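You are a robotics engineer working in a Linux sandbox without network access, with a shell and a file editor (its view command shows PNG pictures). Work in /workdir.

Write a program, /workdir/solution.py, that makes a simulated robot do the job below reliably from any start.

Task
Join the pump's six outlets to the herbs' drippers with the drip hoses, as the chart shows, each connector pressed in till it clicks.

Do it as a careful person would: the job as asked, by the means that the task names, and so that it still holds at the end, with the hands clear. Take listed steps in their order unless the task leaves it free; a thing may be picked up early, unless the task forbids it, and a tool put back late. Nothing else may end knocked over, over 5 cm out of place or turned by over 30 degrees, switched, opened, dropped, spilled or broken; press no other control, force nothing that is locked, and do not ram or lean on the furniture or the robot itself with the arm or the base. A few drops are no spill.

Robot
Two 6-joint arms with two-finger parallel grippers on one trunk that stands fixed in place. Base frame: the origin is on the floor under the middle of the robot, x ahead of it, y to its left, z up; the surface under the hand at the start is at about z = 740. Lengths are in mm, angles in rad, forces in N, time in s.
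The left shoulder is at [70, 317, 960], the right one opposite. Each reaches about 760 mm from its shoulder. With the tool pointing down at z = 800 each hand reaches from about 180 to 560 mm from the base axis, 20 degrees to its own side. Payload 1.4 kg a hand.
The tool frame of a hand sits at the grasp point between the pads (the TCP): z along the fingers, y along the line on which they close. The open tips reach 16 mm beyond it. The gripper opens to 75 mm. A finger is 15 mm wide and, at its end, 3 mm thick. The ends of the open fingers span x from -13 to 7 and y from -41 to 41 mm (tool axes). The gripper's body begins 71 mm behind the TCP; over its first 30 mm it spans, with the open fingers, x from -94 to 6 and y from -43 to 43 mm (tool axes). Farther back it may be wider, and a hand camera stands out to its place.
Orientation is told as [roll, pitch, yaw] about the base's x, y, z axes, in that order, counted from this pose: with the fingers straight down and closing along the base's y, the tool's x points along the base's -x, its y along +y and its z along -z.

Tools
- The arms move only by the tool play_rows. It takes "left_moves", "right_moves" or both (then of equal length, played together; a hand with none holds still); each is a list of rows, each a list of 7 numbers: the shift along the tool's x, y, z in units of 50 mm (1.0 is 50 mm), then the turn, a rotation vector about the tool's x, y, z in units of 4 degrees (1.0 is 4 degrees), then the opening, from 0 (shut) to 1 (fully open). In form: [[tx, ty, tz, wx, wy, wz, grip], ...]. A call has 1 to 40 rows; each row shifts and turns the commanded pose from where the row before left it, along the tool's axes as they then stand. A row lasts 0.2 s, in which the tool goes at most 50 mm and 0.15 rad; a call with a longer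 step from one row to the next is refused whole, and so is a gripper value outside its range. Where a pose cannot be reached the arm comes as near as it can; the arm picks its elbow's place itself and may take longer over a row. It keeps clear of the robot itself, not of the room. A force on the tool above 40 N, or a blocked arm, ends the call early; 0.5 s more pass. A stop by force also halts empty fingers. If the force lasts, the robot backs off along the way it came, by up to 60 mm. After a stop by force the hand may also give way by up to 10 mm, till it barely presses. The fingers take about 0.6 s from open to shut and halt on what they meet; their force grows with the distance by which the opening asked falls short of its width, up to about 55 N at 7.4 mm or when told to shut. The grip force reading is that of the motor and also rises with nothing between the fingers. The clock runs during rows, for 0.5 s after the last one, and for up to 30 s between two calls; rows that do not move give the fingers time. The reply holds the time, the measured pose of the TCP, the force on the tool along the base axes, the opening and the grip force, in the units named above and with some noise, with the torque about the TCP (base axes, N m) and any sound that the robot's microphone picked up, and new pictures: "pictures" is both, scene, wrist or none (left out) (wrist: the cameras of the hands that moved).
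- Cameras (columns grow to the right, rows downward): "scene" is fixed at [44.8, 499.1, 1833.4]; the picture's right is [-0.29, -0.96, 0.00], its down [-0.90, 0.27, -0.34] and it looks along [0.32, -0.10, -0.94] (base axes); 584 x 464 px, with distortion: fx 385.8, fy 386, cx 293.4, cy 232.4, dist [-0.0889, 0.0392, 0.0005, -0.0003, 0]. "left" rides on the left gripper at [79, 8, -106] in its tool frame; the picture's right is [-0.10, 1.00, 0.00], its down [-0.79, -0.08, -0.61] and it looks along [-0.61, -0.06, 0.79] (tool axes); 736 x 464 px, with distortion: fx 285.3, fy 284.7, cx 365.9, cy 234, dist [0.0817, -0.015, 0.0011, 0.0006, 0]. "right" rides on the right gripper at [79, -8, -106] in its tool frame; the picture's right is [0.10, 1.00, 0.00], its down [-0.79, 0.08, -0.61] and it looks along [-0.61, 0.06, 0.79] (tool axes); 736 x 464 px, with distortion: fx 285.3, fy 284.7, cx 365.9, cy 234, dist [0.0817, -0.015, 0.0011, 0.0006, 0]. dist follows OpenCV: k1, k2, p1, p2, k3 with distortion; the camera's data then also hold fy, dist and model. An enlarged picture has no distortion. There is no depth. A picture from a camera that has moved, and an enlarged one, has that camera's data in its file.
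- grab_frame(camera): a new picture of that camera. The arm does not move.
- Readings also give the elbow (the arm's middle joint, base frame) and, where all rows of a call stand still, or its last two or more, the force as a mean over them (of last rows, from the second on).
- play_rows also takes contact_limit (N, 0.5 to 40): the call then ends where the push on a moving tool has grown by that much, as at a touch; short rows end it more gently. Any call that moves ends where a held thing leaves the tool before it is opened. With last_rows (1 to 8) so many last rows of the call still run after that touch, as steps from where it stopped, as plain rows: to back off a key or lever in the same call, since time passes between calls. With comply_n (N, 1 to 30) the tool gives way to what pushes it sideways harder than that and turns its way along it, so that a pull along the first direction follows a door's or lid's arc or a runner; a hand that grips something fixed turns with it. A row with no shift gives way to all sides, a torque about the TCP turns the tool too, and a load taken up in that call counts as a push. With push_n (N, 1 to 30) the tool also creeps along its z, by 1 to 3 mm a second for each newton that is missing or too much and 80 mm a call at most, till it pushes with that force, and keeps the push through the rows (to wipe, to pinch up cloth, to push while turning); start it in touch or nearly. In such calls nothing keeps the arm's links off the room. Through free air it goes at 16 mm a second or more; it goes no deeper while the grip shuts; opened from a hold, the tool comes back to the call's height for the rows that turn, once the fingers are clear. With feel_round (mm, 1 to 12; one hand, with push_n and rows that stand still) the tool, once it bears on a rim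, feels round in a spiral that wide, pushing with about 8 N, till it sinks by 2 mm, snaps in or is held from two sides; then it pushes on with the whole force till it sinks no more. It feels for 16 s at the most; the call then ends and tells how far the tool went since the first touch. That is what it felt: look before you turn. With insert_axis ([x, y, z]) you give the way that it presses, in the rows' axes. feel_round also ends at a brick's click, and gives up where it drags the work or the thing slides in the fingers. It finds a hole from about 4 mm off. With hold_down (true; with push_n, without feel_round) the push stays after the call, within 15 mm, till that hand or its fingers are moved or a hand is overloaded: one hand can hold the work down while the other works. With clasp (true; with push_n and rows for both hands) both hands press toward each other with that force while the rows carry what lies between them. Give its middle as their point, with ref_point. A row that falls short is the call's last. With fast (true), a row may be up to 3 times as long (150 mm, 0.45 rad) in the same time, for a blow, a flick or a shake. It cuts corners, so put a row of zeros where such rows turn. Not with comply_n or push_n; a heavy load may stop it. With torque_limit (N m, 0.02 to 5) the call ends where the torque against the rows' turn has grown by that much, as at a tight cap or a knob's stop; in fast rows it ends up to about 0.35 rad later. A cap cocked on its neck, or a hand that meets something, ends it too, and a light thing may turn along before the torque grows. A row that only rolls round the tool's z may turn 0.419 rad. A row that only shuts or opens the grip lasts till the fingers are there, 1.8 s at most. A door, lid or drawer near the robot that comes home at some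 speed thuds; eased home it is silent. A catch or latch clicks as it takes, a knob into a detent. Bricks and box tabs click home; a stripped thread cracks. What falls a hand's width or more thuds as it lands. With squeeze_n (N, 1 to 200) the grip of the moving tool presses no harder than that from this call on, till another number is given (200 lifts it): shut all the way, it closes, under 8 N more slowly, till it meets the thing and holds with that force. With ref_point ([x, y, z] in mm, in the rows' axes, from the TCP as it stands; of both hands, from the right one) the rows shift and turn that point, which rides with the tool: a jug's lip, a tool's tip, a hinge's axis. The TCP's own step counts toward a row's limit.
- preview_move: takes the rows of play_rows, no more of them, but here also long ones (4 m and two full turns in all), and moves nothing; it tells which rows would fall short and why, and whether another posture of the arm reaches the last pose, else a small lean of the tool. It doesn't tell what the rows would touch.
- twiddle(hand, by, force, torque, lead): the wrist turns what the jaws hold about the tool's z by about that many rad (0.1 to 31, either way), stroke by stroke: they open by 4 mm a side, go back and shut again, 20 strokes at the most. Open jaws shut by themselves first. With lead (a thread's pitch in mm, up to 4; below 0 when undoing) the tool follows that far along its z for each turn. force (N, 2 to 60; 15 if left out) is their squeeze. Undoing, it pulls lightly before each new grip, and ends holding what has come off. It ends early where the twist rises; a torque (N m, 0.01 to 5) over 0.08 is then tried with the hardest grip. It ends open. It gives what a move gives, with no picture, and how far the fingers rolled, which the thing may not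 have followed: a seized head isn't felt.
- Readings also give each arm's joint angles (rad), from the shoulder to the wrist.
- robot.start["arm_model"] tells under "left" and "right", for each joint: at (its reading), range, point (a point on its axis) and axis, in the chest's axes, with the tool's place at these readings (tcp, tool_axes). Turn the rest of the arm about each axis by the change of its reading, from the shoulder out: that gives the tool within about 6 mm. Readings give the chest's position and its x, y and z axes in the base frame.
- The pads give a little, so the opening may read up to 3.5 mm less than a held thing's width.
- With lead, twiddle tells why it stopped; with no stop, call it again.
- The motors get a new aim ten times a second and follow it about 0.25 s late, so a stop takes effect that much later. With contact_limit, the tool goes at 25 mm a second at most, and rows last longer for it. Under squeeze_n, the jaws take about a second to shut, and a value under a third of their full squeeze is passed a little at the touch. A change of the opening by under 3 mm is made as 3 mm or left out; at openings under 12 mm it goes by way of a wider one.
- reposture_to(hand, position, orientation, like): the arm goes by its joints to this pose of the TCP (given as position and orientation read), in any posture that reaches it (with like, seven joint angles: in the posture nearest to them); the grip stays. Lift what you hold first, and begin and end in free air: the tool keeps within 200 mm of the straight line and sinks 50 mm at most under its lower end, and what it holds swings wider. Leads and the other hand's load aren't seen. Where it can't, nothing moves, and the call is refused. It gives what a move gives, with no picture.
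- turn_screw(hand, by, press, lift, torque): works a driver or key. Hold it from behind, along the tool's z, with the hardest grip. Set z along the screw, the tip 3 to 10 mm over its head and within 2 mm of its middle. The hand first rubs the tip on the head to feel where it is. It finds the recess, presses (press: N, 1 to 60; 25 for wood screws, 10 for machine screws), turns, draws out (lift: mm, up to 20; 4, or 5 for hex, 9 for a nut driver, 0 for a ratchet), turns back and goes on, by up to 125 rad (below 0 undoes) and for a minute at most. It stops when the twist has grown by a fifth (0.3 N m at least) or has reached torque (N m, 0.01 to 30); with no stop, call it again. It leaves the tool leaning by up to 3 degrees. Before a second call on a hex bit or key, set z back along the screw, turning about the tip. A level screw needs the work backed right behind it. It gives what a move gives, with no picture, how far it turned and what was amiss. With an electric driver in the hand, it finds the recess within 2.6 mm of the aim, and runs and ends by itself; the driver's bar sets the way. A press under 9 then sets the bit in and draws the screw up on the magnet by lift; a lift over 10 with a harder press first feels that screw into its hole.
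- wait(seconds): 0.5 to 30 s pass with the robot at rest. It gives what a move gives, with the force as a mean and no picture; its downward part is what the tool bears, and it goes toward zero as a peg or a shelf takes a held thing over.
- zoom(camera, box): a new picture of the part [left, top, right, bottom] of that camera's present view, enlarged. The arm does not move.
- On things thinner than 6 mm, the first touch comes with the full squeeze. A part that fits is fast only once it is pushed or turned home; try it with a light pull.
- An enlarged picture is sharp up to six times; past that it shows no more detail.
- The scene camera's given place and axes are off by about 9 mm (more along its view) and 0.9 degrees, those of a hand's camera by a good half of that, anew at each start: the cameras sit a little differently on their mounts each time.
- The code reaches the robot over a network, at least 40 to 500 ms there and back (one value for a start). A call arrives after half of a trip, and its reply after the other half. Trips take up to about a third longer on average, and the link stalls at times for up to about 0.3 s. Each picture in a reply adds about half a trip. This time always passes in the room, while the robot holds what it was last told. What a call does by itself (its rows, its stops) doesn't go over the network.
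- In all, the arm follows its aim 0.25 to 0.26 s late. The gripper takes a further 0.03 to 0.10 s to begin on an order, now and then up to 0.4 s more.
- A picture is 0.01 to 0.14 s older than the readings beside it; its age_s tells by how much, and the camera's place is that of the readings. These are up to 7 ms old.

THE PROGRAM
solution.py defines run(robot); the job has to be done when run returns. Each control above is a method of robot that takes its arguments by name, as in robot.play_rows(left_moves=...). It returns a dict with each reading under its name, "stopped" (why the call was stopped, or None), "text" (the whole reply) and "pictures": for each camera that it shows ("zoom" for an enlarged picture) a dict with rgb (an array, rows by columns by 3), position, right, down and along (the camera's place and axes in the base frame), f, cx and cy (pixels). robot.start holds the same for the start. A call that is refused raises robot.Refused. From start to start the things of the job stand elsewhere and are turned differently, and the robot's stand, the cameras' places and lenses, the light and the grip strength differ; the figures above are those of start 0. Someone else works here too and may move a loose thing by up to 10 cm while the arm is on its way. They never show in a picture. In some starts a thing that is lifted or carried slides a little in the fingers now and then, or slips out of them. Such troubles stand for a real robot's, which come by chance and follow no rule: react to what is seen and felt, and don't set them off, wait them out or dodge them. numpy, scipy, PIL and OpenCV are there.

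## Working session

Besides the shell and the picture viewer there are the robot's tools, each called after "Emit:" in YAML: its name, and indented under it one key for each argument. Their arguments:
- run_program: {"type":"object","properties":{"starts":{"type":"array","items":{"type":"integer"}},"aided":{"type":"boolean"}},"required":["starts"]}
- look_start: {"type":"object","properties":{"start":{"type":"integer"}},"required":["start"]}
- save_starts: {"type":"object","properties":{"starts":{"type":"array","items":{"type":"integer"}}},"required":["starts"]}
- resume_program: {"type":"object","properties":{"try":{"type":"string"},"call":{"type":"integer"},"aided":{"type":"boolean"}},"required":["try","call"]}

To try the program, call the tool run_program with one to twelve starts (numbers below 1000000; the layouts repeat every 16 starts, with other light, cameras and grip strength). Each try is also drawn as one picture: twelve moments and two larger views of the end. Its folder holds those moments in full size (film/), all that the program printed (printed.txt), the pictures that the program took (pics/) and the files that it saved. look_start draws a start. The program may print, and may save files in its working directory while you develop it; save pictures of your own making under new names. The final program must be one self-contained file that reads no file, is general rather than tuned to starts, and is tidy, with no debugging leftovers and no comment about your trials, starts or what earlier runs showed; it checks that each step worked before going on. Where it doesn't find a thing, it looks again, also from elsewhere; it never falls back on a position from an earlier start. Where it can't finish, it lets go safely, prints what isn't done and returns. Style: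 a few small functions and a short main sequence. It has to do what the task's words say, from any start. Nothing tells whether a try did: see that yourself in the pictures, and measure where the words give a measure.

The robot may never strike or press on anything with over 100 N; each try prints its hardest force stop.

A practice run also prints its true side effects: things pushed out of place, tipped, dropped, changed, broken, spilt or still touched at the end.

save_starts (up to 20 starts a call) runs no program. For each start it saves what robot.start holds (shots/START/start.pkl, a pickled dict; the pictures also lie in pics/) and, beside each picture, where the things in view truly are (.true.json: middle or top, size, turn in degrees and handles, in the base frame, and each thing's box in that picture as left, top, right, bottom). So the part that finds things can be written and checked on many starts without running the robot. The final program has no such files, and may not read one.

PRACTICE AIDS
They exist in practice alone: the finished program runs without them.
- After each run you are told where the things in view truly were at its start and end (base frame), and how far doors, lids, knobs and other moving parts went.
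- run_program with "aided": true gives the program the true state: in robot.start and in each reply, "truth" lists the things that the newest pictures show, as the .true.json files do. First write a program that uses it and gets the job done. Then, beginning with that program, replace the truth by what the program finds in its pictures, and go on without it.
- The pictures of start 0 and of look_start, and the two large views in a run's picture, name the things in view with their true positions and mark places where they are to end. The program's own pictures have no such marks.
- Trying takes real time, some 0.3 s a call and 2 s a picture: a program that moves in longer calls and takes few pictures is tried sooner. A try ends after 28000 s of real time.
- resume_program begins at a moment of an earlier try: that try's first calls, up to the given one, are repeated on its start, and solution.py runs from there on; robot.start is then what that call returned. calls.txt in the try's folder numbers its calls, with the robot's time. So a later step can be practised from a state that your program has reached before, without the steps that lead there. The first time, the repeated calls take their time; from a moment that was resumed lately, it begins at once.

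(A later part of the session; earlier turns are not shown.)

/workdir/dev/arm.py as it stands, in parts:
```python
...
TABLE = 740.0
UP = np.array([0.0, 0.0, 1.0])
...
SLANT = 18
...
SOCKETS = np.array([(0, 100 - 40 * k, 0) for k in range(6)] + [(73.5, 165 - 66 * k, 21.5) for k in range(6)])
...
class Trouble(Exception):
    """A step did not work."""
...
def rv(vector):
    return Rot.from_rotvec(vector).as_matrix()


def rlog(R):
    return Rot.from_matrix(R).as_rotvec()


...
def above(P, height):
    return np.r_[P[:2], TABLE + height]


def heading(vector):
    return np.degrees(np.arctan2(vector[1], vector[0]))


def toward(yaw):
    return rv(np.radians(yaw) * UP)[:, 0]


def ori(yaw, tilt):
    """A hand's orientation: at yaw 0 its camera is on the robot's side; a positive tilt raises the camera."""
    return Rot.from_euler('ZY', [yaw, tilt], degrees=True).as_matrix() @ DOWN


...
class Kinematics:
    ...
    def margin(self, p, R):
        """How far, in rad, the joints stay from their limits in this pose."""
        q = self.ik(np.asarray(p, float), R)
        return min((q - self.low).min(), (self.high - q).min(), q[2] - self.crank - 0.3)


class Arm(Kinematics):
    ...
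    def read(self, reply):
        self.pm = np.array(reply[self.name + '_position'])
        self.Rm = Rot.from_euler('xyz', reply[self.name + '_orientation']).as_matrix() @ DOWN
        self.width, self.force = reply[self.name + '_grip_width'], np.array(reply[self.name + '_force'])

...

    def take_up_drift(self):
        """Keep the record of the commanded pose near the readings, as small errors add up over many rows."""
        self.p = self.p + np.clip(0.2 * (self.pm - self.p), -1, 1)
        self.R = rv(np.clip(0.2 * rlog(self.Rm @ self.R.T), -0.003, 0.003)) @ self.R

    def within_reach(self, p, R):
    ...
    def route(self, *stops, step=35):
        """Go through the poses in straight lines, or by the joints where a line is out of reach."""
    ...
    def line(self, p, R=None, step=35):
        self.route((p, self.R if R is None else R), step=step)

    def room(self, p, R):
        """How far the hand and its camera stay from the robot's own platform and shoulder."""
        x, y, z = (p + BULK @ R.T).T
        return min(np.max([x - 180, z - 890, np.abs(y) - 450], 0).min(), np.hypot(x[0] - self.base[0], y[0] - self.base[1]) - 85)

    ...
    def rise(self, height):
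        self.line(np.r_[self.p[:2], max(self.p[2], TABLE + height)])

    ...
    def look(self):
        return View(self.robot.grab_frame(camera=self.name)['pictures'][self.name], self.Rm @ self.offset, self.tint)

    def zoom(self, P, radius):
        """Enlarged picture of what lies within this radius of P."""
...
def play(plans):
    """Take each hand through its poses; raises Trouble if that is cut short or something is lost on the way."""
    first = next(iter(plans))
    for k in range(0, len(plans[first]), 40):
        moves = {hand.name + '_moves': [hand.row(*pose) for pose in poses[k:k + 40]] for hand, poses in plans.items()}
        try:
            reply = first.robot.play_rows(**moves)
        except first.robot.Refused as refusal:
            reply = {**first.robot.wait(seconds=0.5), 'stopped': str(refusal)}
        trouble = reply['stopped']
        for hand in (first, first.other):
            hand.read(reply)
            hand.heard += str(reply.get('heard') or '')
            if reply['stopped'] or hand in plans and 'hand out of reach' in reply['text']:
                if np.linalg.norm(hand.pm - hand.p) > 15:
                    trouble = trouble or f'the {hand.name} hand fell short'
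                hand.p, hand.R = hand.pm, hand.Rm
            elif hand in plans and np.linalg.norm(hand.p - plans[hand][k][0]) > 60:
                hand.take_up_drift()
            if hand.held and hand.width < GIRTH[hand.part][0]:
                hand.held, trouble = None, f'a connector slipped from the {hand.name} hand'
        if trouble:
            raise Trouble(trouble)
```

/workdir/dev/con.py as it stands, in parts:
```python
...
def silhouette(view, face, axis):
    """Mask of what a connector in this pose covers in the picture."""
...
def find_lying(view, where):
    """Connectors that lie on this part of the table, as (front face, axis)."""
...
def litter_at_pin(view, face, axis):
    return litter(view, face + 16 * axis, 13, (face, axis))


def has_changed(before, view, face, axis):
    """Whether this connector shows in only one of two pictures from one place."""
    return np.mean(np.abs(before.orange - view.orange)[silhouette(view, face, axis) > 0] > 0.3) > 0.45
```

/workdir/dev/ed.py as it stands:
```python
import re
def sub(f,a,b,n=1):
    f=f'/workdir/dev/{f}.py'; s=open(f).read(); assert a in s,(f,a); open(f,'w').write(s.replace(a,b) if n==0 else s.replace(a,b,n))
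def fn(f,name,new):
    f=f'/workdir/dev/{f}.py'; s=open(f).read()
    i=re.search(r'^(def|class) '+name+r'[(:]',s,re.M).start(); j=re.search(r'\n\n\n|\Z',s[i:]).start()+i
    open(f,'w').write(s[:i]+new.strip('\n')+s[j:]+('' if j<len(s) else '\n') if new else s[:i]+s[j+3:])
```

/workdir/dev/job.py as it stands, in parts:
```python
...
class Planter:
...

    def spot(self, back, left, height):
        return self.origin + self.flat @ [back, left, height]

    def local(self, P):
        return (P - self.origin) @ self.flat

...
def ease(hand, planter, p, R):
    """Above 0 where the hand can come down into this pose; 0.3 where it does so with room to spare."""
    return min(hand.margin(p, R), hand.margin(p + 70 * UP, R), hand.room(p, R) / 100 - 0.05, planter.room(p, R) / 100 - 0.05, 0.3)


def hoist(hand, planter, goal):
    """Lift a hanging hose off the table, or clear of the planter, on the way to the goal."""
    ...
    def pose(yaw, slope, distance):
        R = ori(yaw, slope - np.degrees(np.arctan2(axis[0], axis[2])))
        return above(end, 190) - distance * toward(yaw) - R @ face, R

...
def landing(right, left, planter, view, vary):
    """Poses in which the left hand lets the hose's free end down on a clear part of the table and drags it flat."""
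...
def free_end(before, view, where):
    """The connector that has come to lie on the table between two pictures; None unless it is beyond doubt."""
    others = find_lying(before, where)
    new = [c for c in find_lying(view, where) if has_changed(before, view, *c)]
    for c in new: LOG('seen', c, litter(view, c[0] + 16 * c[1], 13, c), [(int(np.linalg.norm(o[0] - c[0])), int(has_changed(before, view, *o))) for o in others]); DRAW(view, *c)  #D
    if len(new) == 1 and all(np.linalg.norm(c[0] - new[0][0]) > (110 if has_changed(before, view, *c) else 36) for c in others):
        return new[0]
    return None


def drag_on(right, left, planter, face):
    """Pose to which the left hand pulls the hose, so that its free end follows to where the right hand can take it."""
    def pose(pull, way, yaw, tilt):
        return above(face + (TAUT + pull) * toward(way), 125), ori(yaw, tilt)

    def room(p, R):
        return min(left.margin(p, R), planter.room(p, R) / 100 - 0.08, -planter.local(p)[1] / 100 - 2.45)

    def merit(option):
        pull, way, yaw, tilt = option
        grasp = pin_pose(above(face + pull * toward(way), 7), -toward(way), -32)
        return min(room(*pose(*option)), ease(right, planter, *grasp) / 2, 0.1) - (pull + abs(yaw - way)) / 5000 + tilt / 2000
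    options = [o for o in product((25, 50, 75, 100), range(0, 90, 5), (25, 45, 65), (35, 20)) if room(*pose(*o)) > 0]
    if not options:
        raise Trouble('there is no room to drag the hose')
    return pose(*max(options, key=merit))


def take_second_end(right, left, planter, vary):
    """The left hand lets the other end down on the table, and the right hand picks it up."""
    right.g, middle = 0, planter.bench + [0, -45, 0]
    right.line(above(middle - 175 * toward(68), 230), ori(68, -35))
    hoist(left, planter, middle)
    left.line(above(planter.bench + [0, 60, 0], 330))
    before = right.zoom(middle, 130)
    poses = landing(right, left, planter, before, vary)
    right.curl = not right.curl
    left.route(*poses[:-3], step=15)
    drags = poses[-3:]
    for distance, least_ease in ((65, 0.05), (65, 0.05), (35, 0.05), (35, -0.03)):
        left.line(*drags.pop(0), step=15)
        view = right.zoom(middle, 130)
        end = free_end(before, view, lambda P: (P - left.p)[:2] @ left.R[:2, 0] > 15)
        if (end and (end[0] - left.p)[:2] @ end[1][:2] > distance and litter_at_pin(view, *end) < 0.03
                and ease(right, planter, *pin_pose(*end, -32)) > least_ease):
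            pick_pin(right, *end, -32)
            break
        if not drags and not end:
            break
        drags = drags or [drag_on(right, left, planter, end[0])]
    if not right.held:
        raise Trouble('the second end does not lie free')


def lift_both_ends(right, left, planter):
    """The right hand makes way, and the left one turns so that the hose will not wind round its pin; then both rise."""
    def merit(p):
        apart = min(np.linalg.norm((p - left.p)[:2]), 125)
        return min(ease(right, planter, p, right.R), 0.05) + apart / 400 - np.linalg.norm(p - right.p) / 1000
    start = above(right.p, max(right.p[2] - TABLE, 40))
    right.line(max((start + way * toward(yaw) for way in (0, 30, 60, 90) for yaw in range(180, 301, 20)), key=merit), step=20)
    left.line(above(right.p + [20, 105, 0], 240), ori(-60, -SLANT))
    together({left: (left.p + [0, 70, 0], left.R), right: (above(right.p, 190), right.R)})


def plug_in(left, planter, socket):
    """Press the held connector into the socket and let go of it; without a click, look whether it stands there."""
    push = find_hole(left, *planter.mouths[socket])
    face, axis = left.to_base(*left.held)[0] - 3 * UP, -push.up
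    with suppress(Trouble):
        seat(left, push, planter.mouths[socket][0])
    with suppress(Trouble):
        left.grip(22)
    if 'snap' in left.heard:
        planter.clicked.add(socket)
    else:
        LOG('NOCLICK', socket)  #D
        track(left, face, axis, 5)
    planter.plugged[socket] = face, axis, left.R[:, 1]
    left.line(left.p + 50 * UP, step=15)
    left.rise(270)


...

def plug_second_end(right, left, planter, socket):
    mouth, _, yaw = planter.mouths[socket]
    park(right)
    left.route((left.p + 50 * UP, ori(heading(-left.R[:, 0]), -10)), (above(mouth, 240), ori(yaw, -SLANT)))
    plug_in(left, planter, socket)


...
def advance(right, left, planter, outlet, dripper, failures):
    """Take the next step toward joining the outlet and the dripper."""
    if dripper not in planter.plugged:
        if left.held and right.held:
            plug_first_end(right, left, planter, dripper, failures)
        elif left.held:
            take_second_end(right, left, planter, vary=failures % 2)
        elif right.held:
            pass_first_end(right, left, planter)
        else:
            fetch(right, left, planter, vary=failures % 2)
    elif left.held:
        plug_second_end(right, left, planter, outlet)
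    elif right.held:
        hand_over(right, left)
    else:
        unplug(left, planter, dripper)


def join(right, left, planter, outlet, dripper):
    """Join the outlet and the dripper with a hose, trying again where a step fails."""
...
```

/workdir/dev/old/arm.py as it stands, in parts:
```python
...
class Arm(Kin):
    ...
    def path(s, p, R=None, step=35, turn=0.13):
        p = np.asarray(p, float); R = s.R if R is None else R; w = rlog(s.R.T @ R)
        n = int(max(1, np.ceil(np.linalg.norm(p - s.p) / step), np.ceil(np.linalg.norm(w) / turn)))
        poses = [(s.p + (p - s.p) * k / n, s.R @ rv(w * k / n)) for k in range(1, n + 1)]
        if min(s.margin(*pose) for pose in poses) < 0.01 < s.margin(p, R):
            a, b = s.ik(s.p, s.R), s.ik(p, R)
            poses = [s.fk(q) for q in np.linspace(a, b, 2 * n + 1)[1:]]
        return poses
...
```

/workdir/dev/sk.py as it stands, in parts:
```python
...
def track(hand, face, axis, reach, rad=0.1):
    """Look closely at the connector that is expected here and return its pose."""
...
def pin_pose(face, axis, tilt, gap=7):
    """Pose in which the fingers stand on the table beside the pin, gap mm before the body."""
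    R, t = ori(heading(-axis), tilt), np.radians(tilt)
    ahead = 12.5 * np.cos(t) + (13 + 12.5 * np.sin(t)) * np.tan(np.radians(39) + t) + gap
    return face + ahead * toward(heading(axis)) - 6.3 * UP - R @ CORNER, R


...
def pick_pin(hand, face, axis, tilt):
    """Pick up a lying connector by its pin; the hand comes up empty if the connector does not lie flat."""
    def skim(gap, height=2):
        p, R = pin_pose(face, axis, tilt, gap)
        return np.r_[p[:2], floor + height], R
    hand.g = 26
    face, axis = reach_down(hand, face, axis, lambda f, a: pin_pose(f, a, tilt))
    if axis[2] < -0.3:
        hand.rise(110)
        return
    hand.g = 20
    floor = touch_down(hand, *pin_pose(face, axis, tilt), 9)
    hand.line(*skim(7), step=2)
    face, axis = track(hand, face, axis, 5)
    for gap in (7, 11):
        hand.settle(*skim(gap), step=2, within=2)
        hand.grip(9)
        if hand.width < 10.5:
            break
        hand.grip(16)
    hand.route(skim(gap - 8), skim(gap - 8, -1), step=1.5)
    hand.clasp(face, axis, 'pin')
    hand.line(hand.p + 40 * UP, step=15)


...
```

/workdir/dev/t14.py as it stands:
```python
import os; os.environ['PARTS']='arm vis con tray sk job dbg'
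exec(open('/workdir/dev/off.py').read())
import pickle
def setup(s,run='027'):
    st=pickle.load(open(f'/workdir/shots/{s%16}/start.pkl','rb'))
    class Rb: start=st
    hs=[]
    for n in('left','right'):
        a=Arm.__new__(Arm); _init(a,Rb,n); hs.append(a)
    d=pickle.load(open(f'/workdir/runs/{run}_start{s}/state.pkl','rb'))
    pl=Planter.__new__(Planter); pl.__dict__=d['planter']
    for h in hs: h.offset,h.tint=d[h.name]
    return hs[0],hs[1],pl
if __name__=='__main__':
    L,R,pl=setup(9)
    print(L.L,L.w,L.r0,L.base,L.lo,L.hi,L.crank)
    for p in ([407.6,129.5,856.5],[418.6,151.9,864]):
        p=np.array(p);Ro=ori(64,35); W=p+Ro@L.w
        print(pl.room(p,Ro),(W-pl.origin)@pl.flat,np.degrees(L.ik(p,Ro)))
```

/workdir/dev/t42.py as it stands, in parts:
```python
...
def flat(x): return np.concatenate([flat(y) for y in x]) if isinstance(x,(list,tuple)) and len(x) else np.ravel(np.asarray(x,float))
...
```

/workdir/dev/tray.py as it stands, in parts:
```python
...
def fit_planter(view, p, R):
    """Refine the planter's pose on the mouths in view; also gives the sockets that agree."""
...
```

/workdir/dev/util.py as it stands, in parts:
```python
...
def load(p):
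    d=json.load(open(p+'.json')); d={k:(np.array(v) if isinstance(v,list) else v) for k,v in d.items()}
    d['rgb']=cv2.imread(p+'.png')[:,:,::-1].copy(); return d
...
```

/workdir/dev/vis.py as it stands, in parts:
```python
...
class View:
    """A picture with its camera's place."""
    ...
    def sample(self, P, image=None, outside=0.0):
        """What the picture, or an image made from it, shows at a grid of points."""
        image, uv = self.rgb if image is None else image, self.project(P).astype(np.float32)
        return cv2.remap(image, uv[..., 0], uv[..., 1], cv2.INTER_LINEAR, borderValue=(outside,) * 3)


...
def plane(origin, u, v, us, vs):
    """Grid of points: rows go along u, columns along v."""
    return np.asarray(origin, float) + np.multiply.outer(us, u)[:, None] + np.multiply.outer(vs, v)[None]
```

```bash
cd /workdir; cat > tmp/a.py <<'E'
exec(open('/workdir/dev/t14.py').read().split("if __name__")[0])
for s,poses in ((291,[(394,-81,55),(408,-60,55),(422,-40,55),(436,-90,65),(457,-45,65)]),(354,[(351,-52,65),(372,-7,65),(381,-52,65),(402,-7,65),(414,-63,55),(442,-22,55)])):
    L,R,pl=setup(s,'052'); print(s,'origin',pl.origin,heading(pl.flat[:,0]),'corner',pl.corner,pl.bench)
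    for x,y,yaw in poses:
        print((x,y,yaw),pl.local(np.array([x,y,740]))[:2].round(),' | '.join(f'{h},{t}: {L.margin(np.array([x,y,740+h]),ori(yaw,t)):.2f} {pl.room(np.array([x,y,740+h]),ori(yaw,t)):.0f}' for t in (35,20) for h in (105,75,45)))
E
python3 tmp/a.py; cat dev/off.py | head; sed -n 1,60p dev/vis.py
```

```text
291 origin [346.6 289.5 740. ] 2.626253992027136 corner [ 217.54 -211.6     0.  ] [ 370.   -108.71  740.  ]
(394, -81, 55) [  30. -372.] 105,35: 0.44 48 | 75,35: 0.51 48 | 45,35: 0.52 46 | 105,20: 0.39 52 | 75,20: 0.44 52 | 45,20: 0.44 52
(408, -60, 55) [  45. -352.] 105,35: 0.39 27 | 75,35: 0.47 27 | 45,35: 0.49 27 | 105,20: 0.37 31 | 75,20: 0.46 31 | 45,20: 0.49 31
(422, -40, 55) [  60. -333.] 105,35: 0.33 8 | 75,35: 0.41 8 | 45,35: 0.44 8 | 105,20: 0.34 30 | 75,20: 0.43 12 | 45,20: 0.50 12
(436, -90, 65) [  72. -383.] 105,35: 0.34 54 | 75,35: 0.34 54 | 45,35: 0.34 46 | 105,20: 0.21 58 | 75,20: 0.28 58 | 45,20: 0.29 58
(457, -45, 65) [  95. -339.] 105,35: 0.35 10 | 75,35: 0.39 10 | 45,35: 0.41 10 | 105,20: 0.27 30 | 75,20: 0.34 14 | 45,20: 0.38 14
354 origin [303.28 329.63 740.  ] -1.1830350207920237 corner [ 189.3 -236.     0. ] [330.   -70.91 740.  ]
(351, -52, 65) [  56. -381.] 105,35: 0.30 50 | 75,35: 0.30 50 | 45,35: 0.30 46 | 105,20: 0.24 55 | 75,20: 0.24 55 | 45,20: 0.24 55
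(372, -7, 65) [  76. -335.] 105,35: 0.44 5 | 75,35: 0.44 5 | 45,35: 0.44 5 | 105,20: 0.37 30 | 75,20: 0.37 10 | 45,20: 0.37 10
(381, -52, 65) [  86. -380.] 105,35: 0.35 50 | 75,35: 0.35 50 | 45,35: 0.35 46 | 105,20: 0.29 55 | 75,20: 0.29 55 | 45,20: 0.29 55
(402, -7, 65) [ 106. -335.] 105,35: 0.48 4 | 75,35: 0.48 4 | 45,35: 0.48 4 | 105,20: 0.40 30 | 75,20: 0.40 9 | 45,20: 0.40 9
(414, -63, 55) [ 119. -390.] 105,35: 0.35 64 | 75,35: 0.40 64 | 45,35: 0.42 49 | 105,20: 0.33 68 | 75,20: 0.42 68 | 45,20: 0.45 68
(442, -22, 55) [ 146. -349.] 105,35: 0.21 35 | 75,35: 0.27 22 | 45,35: 0.29 15 | 105,20: 0.27 43 | 75,20: 0.36 31 | 45,20: 0.40 26
import glob,json,time,os,sys
sys.path.insert(0,'/workdir/dev'); os.chdir('/workdir/tmp')
def run(r): pass
for f in os.environ.get('PARTS','arm vis con tray sk dbg').split(): exec(open(f'/workdir/dev/{f}.py').read())
from util import load,save,start
for f in glob.glob('/workdir/tmp/d0*.jpg'): os.remove(f)
LOG=print
def pics(d,kind): return [f[:-4] for f in sorted(glob.glob(f'/workdir/runs/{d}/pics/*{kind}.png'),key=lambda f:int(f.split('/')[-1].split('_')[0]))]
def mont(cols,w): os.system(f'python3 /workdir/dev/mont.py /workdir/tmp/m.jpg {cols} {w} /workdir/tmp/d0*.jpg')


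# ---- Pictures

class View:
    """A picture with its camera's place."""

    def __init__(self, pic, shift=0.0, tint=1.0):
        self.tint = tint
        self.rgb = np.ascontiguousarray(pic['rgb'], dtype=np.float32)
        self.pos = np.array(pic['position'], float) + shift
        self.R = Rot.from_matrix(np.array([pic['right'], pic['down'], pic['along']]).T).as_matrix()
        self.f = np.array([pic['f'], pic.get('fy', pic['f'])])
        self.c = np.array([pic['cx'], pic['cy']])
        self.dist = np.array(pic.get('dist', np.zeros(5)), float)

    @cached_property
    def orange(self):
        return orangeness(self.rgb, self.tint)

    def scale(self, P):
        """Pixels per mm at P."""
        return self.f[0] / max((P - self.pos) @ self.R[:, 2], 30)

    def project(self, P):
        """Where these points show in the picture."""
        X = (np.asarray(P, float) - self.pos) @ self.R
        xy = np.clip(X[..., :2] / np.maximum(X[..., 2:], 1e-3), -50, 50)
        x, y = xy[..., 0], xy[..., 1]
        k1, k2, p1, p2 = self.dist[:4]
        rr = np.minimum(x * x + y * y, 3.0)
        k = 1 + k1 * rr + k2 * rr * rr + 2 * (p1 * y + p2 * x)
        return np.stack([x * k + p2 * rr, y * k + p1 * rr], -1) * self.f + self.c

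    def rays(self, uv):
        """The lines of sight through these pixels."""
        xy = ((np.asarray(uv, float) - self.c) / self.f).reshape(-1, 1, 2)
        xy = cv2.undistortPoints(xy, np.eye(3), self.dist).reshape(-1, 2)
        d = np.c_[xy, np.ones(len(xy))] @ self.R.T
        return d / np.linalg.norm(d, axis=1, keepdims=True)

    def on_table(self, rays, height):
        """Where these lines of sight come down to this height over the table."""
        return self.pos + rays * (TABLE + height - self.pos[2]) / rays[..., 2:]

    def sample(self, P, image=None, outside=0.0):
        """What the picture, or an image made from it, shows at a grid of points."""
        image, uv = self.rgb if image is None else image, self.project(P).astype(np.float32)
        return cv2.remap(image, uv[..., 0], uv[..., 1], cv2.INTER_LINEAR, borderValue=(outside,) * 3)


def blur(image, sigma):
    return cv2.GaussianBlur(np.float32(image), (0, 0), sigma)


def plane(origin, u, v, us, vs):
    """Grid of points: rows go along u, columns along v."""
    return np.asarray(origin, float) + np.multiply.outer(us, u)[:, None] + np.multiply.outer(vs, v)[None]
```

```bash
cd /workdir; mkdir -p dev/old/v52; cp dev/{arm,vis,con,tray,sk,job}.py dev/old/v52/; cat > tmp/p57.py <<'E'
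import sys; sys.path.insert(0,'/workdir/dev')
from ed import *
sub('arm','''    def take_up_drift(self):
        """Keep the record of the commanded pose near the readings, as small errors add up over many rows."""
        self.p = self.p + np.clip(0.2 * (self.pm - self.p), -1, 1)
        self.R = rv(np.clip(0.2 * rlog(self.Rm @ self.R.T), -0.003, 0.003)) @ self.R
''','''    def take_up_drift(self, share):
        """Keep the record of the commanded pose near the readings: by this share, and by all that no load explains."""
        def part(error, most, slack):
            excess = 1 - slack / max(np.linalg.norm(error), slack) if np.linalg.norm(self.force) < 5 else 0
            return np.clip(share * error, -most, most) + excess * error
        self.p = self.p + part(self.pm - self.p, 1.5, 9)
        self.R = rv(part(rlog(self.Rm @ self.R.T), 0.005, 0.04)) @ self.R
''')
sub('arm','''            elif hand in plans and np.linalg.norm(hand.p - plans[hand][k][0]) > 60:
                hand.take_up_drift()
''','''            hand.take_up_drift(0.2 if hand in plans and np.linalg.norm(hand.p - plans[hand][k][0]) > 60 else 0)
''')
fn('con','has_changed','''
def has_changed(before, view, face, axis):
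    """Whether this connector shows in only one of two pictures from about the same place."""
    body = plane(face, axis, np.cross(axis, UP), np.arange(-26, 3), np.arange(-6, 7))
    return np.mean(np.abs(before.sample(body, before.orange) - view.sample(body, view.orange)) > 0.3) > 0.45
''')
sub('sk','''        hand.rise(110)
''','''        hand.line(hand.p + 50 * UP)
''')
sub('job','''    def spot(self, back, left, height):
''','''    def follow(self, left, socket):
        """Look from over a socket whether the planter has been moved, and correct the places of all sockets if so."""
        mouth, R, yaw = self.mouths[socket]
        left.line(mouth + 90 * UP, ori(yaw, -SLANT))
        view, p = left.look(), mouth - R @ SOCKETS[socket]
        fits = [fit_planter(view, p + R @ [x, y, 0], R) for x, y in product((0, -28, 28, -56, 56), repeat=2)]
        q, S, agreed = max(fits, key=lambda fit: len(fit[2]))
        LOG('follow', socket, q + S @ SOCKETS[socket] - mouth, np.degrees(rlog(S @ R.T)), agreed, [len(fit[2]) for fit in fits])  #D
        if len(agreed) >= 4 and np.linalg.norm((q + S @ SOCKETS[socket] - mouth)[:2]) > 8:
            self.mouths = {k: (q + S @ R.T @ (m - p), S @ R.T @ M, turn) for k, (m, M, turn) in self.mouths.items()}

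    def spot(self, back, left, height):
''')
sub('job','''    options = [o for o in product((25, 50, 75, 100), range(0, 90, 5), (25, 45, 65), (35, 20)) if room(*pose(*o)) > 0]
    if not options:
        raise Trouble('there is no room to drag the hose')
    return pose(*max(options, key=merit))
''','''    options = [o for o in product((25, 50, 75, 100), range(0, 90, 5), (25, 45, 65), (35, 20)) if room(*pose(*o)) > 0]
    return pose(*max(options, key=merit)) if options else let_down(left, planter)
''')
sub('job','''def drag_on(right''','''def let_down(left, planter):
    """Pose in which the left hand holds the hose lower, so that its free end lies flatter and farther out."""
    def merit(p):
        return min(100 * left.margin(p, left.R), planter.room(p, left.R), 20) - np.linalg.norm(p - start) / 100
    start = above(left.p, max(left.p[2] - TABLE - 35, 50))
    return max((start + [x, y, 0] for x in (0, -15, 15) for y in (0, -15, -30)), key=merit), left.R


def drag_on(right''')
fn('job','take_second_end','''
def lead(left, face, axis):
    """How far a lying connector reaches out from under the left hand."""
    return (face - left.p)[:2] @ axis[:2]


def pick_if_clear(right, left, face, axis):
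    """Look closer at the free end, and pick it up if it lies flat and the left hand leaves room."""
    right.g, (p, R) = 26, pin_pose(face, axis, -32)
    right.line(p + 70 * UP, R)
    face, axis = track(right, face, axis, 35, 0.2)
    LOG('lead', lead(left, face, axis), axis[2])  #D
    if lead(left, face, axis) > 24 and axis[2] > -0.3:
        pick_pin(right, face, axis, -32)


def take_second_end(right, left, planter, vary):
    """The left hand lets the other end down on the table, and the right hand picks it up."""
    right.g, middle = 0, planter.bench + [0, -45, 0]
    lookout = above(middle - 175 * toward(68), 230), ori(68, -35)
    right.line(*lookout)
    hoist(left, planter, middle)
    left.line(above(planter.bench + [0, 60, 0], 330))
    before = right.zoom(middle, 130)
    poses = landing(right, left, planter, before, vary)
    right.curl = not right.curl
    left.route(*poses[:-3], step=15)
    drags = poses[-3:]
    for least_lead, least_ease in [(65, 0.05)] * 2 + [(35, 0.05)] + [(35, -0.03)] * 3:
        left.line(*drags.pop(0), step=15)
        view = right.zoom(middle, 130)
        end = free_end(before, view, lambda P: (P - left.p)[:2] @ left.R[:2, 0] > 15)
        awkward = end and (litter_at_pin(view, *end) > 0.03 or ease(right, planter, *pin_pose(*end, -32)) < least_ease)
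        if end and not awkward and lead(left, *end) > least_lead:
            pick_if_clear(right, left, *end)
            if right.held:
                return
            right.g, drags = 0, []
            right.line(*lookout)
        drags = drags or [drag_on(right, left, planter, end[0]) if awkward else let_down(left, planter)]
    raise Trouble('the second end does not lie free')
''')
sub('job','''key=merit), step=20)
    left.line(above(right.p + [20, 105, 0], 240), ori(-60, -SLANT))
''','''key=merit), step=20)
    left.route((above(left.p, 125), left.R), (above(right.p + [20, 105, 0], 240), ori(-60, -SLANT)))
''')
sub('job','''def plug_in(left, planter, socket):
    """Press the held connector into the socket and let go of it; without a click, look whether it stands there."""
''','''def plug_in(left, planter, socket, failures):
    """Press the held connector into the socket and let go of it; without a click, look whether it stands there."""
    if failures:
        planter.follow(left, socket)
''')
sub('job','''    plug_in(left, planter, socket)
''','''    plug_in(left, planter, socket, failures)
''',0)
sub('job','def plug_second_end(right, left, planter, socket):','def plug_second_end(right, left, planter, socket, failures):')
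sub('job','plug_second_end(right, left, planter, outlet)','plug_second_end(right, left, planter, outlet, failures)')
sub('job','take_second_end(right, left, planter, vary=failures % 2)','take_second_end(right, left, planter, vary=failures > 0)')
E
python3 tmp/p57.py
cat > tmp/a.py <<'E'
exec(open('/workdir/dev/t14.py').read().split("if __name__")[0])
import re
LOG=lambda *a: None
DRAW=lambda *a: None
def old(before, view, face, axis): return np.mean(np.abs(before.orange - view.orange)[silhouette(view, face, axis) > 0] > 0.3)
def new(before, view, face, axis):
    body = plane(face, axis, np.cross(axis, UP), np.arange(-26, 3), np.arange(-6, 7))
    return np.mean(np.abs(before.sample(body, before.orange) - view.sample(body, view.orange)) > 0.3)
def table(d):
    R=f'/workdir/runs/{d}'
    calls=[int(l.split()[0]) for l in open(R+'/calls.txt') if l.split()[-1] in('zoom','grab_frame')]
    P=sorted([f for f in glob.glob(R+'/pics/*.png') if not f.split('/')[-1].startswith('000')],key=lambda f:int(f.split('/')[-1].split('_')[0]))
    return dict(zip(calls[-len(P):],P))
out=[]
for s in (354,290,306):
    L,R,pl=setup(s,'052'); T=table(f'052_start{s}'); log=open(f'/workdir/runs/052_start{s}/log.txt').read()
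    V=lambda n: View(load(T[n][:-4]), ori(68,-35)@R.offset, R.tint)
    for m in list(re.finditer(r'\[(\d+)\] landing',log))[:5]:
        n=int(m[1]); b=V(n); k=min(k for k in T if k>n); v=V(k)
        for c in find_lying(v,pl.beside)+find_lying(b,pl.beside): out.append((round(old(b,v,*c),2),round(new(b,v,*c),2)))
print(sorted((float(a),float(b)) for a,b in out))
E
sed -n 1,12p dev/util.py; python3 tmp/a.py
```

```text
import json,cv2,numpy as np,pickle,sys
sys.path.insert(0,'/workdir/dev')
from kin import *
def load(p):
    d=json.load(open(p+'.json')); d={k:(np.array(v) if isinstance(v,list) else v) for k,v in d.items()}
    d['rgb']=cv2.imread(p+'.png')[:,:,::-1].copy(); return d
def KD(c): return np.array([[c['f'],0,c['cx']],[0,c.get('fy',c['f']),c['cy']],[0,0,1.]]),np.array(c.get('dist',np.zeros(5)),float)
def CR(c): return np.array([c['right'],c['down'],c['along']]).T
def proj(c,P):
    P=np.asarray(P,float); X=(P.reshape(-1,3)-c['position'])@CR(c); K,D=KD(c)
    return cv2.projectPoints(X,np.zeros(3),np.zeros(3),K,D)[0].reshape(P.shape[:-1]+(2,))
def ray(c,uv):
[(0.0, 0.0), (0.0, 0.0), (0.0, 0.0), (0.0, 0.0), (0.0, 0.0), (0.0, 0.0), (0.0, 0.0), (0.0, 0.0), (0.0, 0.0), (0.0, 0.0), (0.0, 0.0), (0.0, 0.0), (0.0, 0.0), (0.0, 0.0), (0.0, 0.0), (0.0, 0.0), (0.0, 0.0), (0.0, 0.0), (0.0, 0.0), (0.0, 0.0), (0.0, 0.0), (0.0, 0.0), (0.0, 0.0), (0.0, 0.0), (0.0, 0.0), (0.0, 0.0), (0.0, 0.0), (0.0, 0.0), (0.0, 0.0), (0.0, 0.0), (0.0, 0.0), (0.0, 0.0), (0.0, 0.0), (0.0, 0.0), (0.0, 0.0), (0.0, 0.0), (0.0, 0.0), (0.0, 0.0), (0.01, 0.0), (0.01, 0.0), (0.01, 0.0), (0.01, 0.0), (0.01, 0.0), (0.02, 0.03), (0.03, 0.0), (0.03, 0.0), (0.03, 0.04), (0.04, 0.0), (0.04, 0.0), (0.05, 0.0), (0.06, 0.08), (0.06, 0.09), (0.07, 0.08), (0.07, 0.08), (0.08, 0.08), (0.08, 0.08), (0.08, 0.09), (0.08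, 0.09), (0.14, 0.06), (0.2, 0.03), (0.22, 0.03), (0.27, 0.06), (0.27, 0.09), (0.3, 0.3), (0.88, 0.9), (0.92, 0.98), (0.94, 0.98), (0.95, 0.99), (0.97, 0.95), (0.97, 0.98), (0.97, 0.98), (0.97, 0.99), (0.97, 0.99), (0.97, 1.0), (0.98, 0.97), (0.98, 0.99), (0.98, 1.0), (0.98, 1.0), (0.99, 0.98), (0.99, 0.99), (0.99, 0.99), (0.99, 0.99), (0.99, 1.0), (0.99, 1.0), (0.99, 1.0), (1.0, 0.99), (1.0, 1.0), (1.0, 1.0), (1.0, 1.0)]
```

```bash
cd /workdir; cat mk.sh fin.sh; grep -ah "] loose" runs/052_start*/log.txt | python3 -c "
import sys,re,numpy as np
A=np.array([[float(x) for x in re.findall(r'-?\d+\.?\d*(?:e-?\d+)?',l.split('loose')[1])] for l in sys.stdin])
F=np.linalg.norm(A[:,2:5],axis=1); print(len(A),((F<5)&(A[:,1]>9)).sum(), np.percentile(F[A[:,1]>15],[0,5,50]))"
cat > tmp/e.py <<'E'


_join, _find_caught, _WAS = join, find_caught, []
def find_caught(planter, view):
    c = _find_caught(planter, view); _WAS.extend(c); return c
class _Done(BaseException): pass
_advance, _STEPS = advance, [0]
def advance(*a):
    _STEPS[0] += 1
    if _STEPS[0] > 44: LOG('GIVEUP'); raise _Done
    _advance(*a)
def join(right, left, planter, outlet, dripper):
    n = len(planter.plugged)
    if n >= (6 if _WAS else 8): raise _Done
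    if not _WAS and n in (2, 6):
        d = np.array([18., -24, 0] if n == 2 else [-25., 14, 0]); LOG('INJECT', d)
        planter.mouths = {k: (m + d, M, y) for k, (m, M, y) in planter.mouths.items()}
    _join(right, left, planter, outlet, dripper)
_run0 = run
def run(robot):
    try: _run0(robot)
    except _Done: pass
E
./mk.sh dev/job.py tmp/e.py; tail -30 solution.py | head -12; grep -n "_run0\|^_run\|^def run" solution.py
```

```text
#!/bin/bash
cd /workdir; cat dev/arm.py dev/vis.py dev/con.py dev/tray.py dev/sk.py "$@" dev/dbg.py > solution.py; python3 -m pyflakes solution.py 2>/dev/null; python3 -c "compile(open('solution.py').read(),'s','exec')"
#!/bin/bash
cd /workdir; cat dev/arm.py dev/vis.py dev/con.py dev/tray.py dev/sk.py dev/job.py | grep -v '#D$' > solution.py; python3 -c "compile(open('solution.py').read(),'s','exec')"
288 0 [ 7.39188745  8.71446558 10.16120072]
    import traceback, sys
    return '>'.join(f.name for f in traceback.extract_tb(sys.exc_info()[2])[1:])
def STATE(left, right, planter):
    import pickle
    pickle.dump(dict(left=(left.offset, left.tint), right=(right.offset, right.tint), planter=planter.__dict__), open('state.pkl', 'wb'))
class Spy:
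    def __init__(s, robot): s._r = robot; s.start = robot.start; s.Refused = robot.Refused; s.arms = {}
    def __getattr__(s, name):
        def call(**kw):
            r = getattr(s._r, name)(**kw); _N[0] += 1
            if name == 'play_rows':
                for n in ('left', 'right'):
498:def runs_under(view, face, axis, corner, R):
1575:def run(robot):
1609:_run0 = run
1610:def run(robot):
1611:    try: _run0(robot)
1670:_run = run
1671:def run(robot):
```

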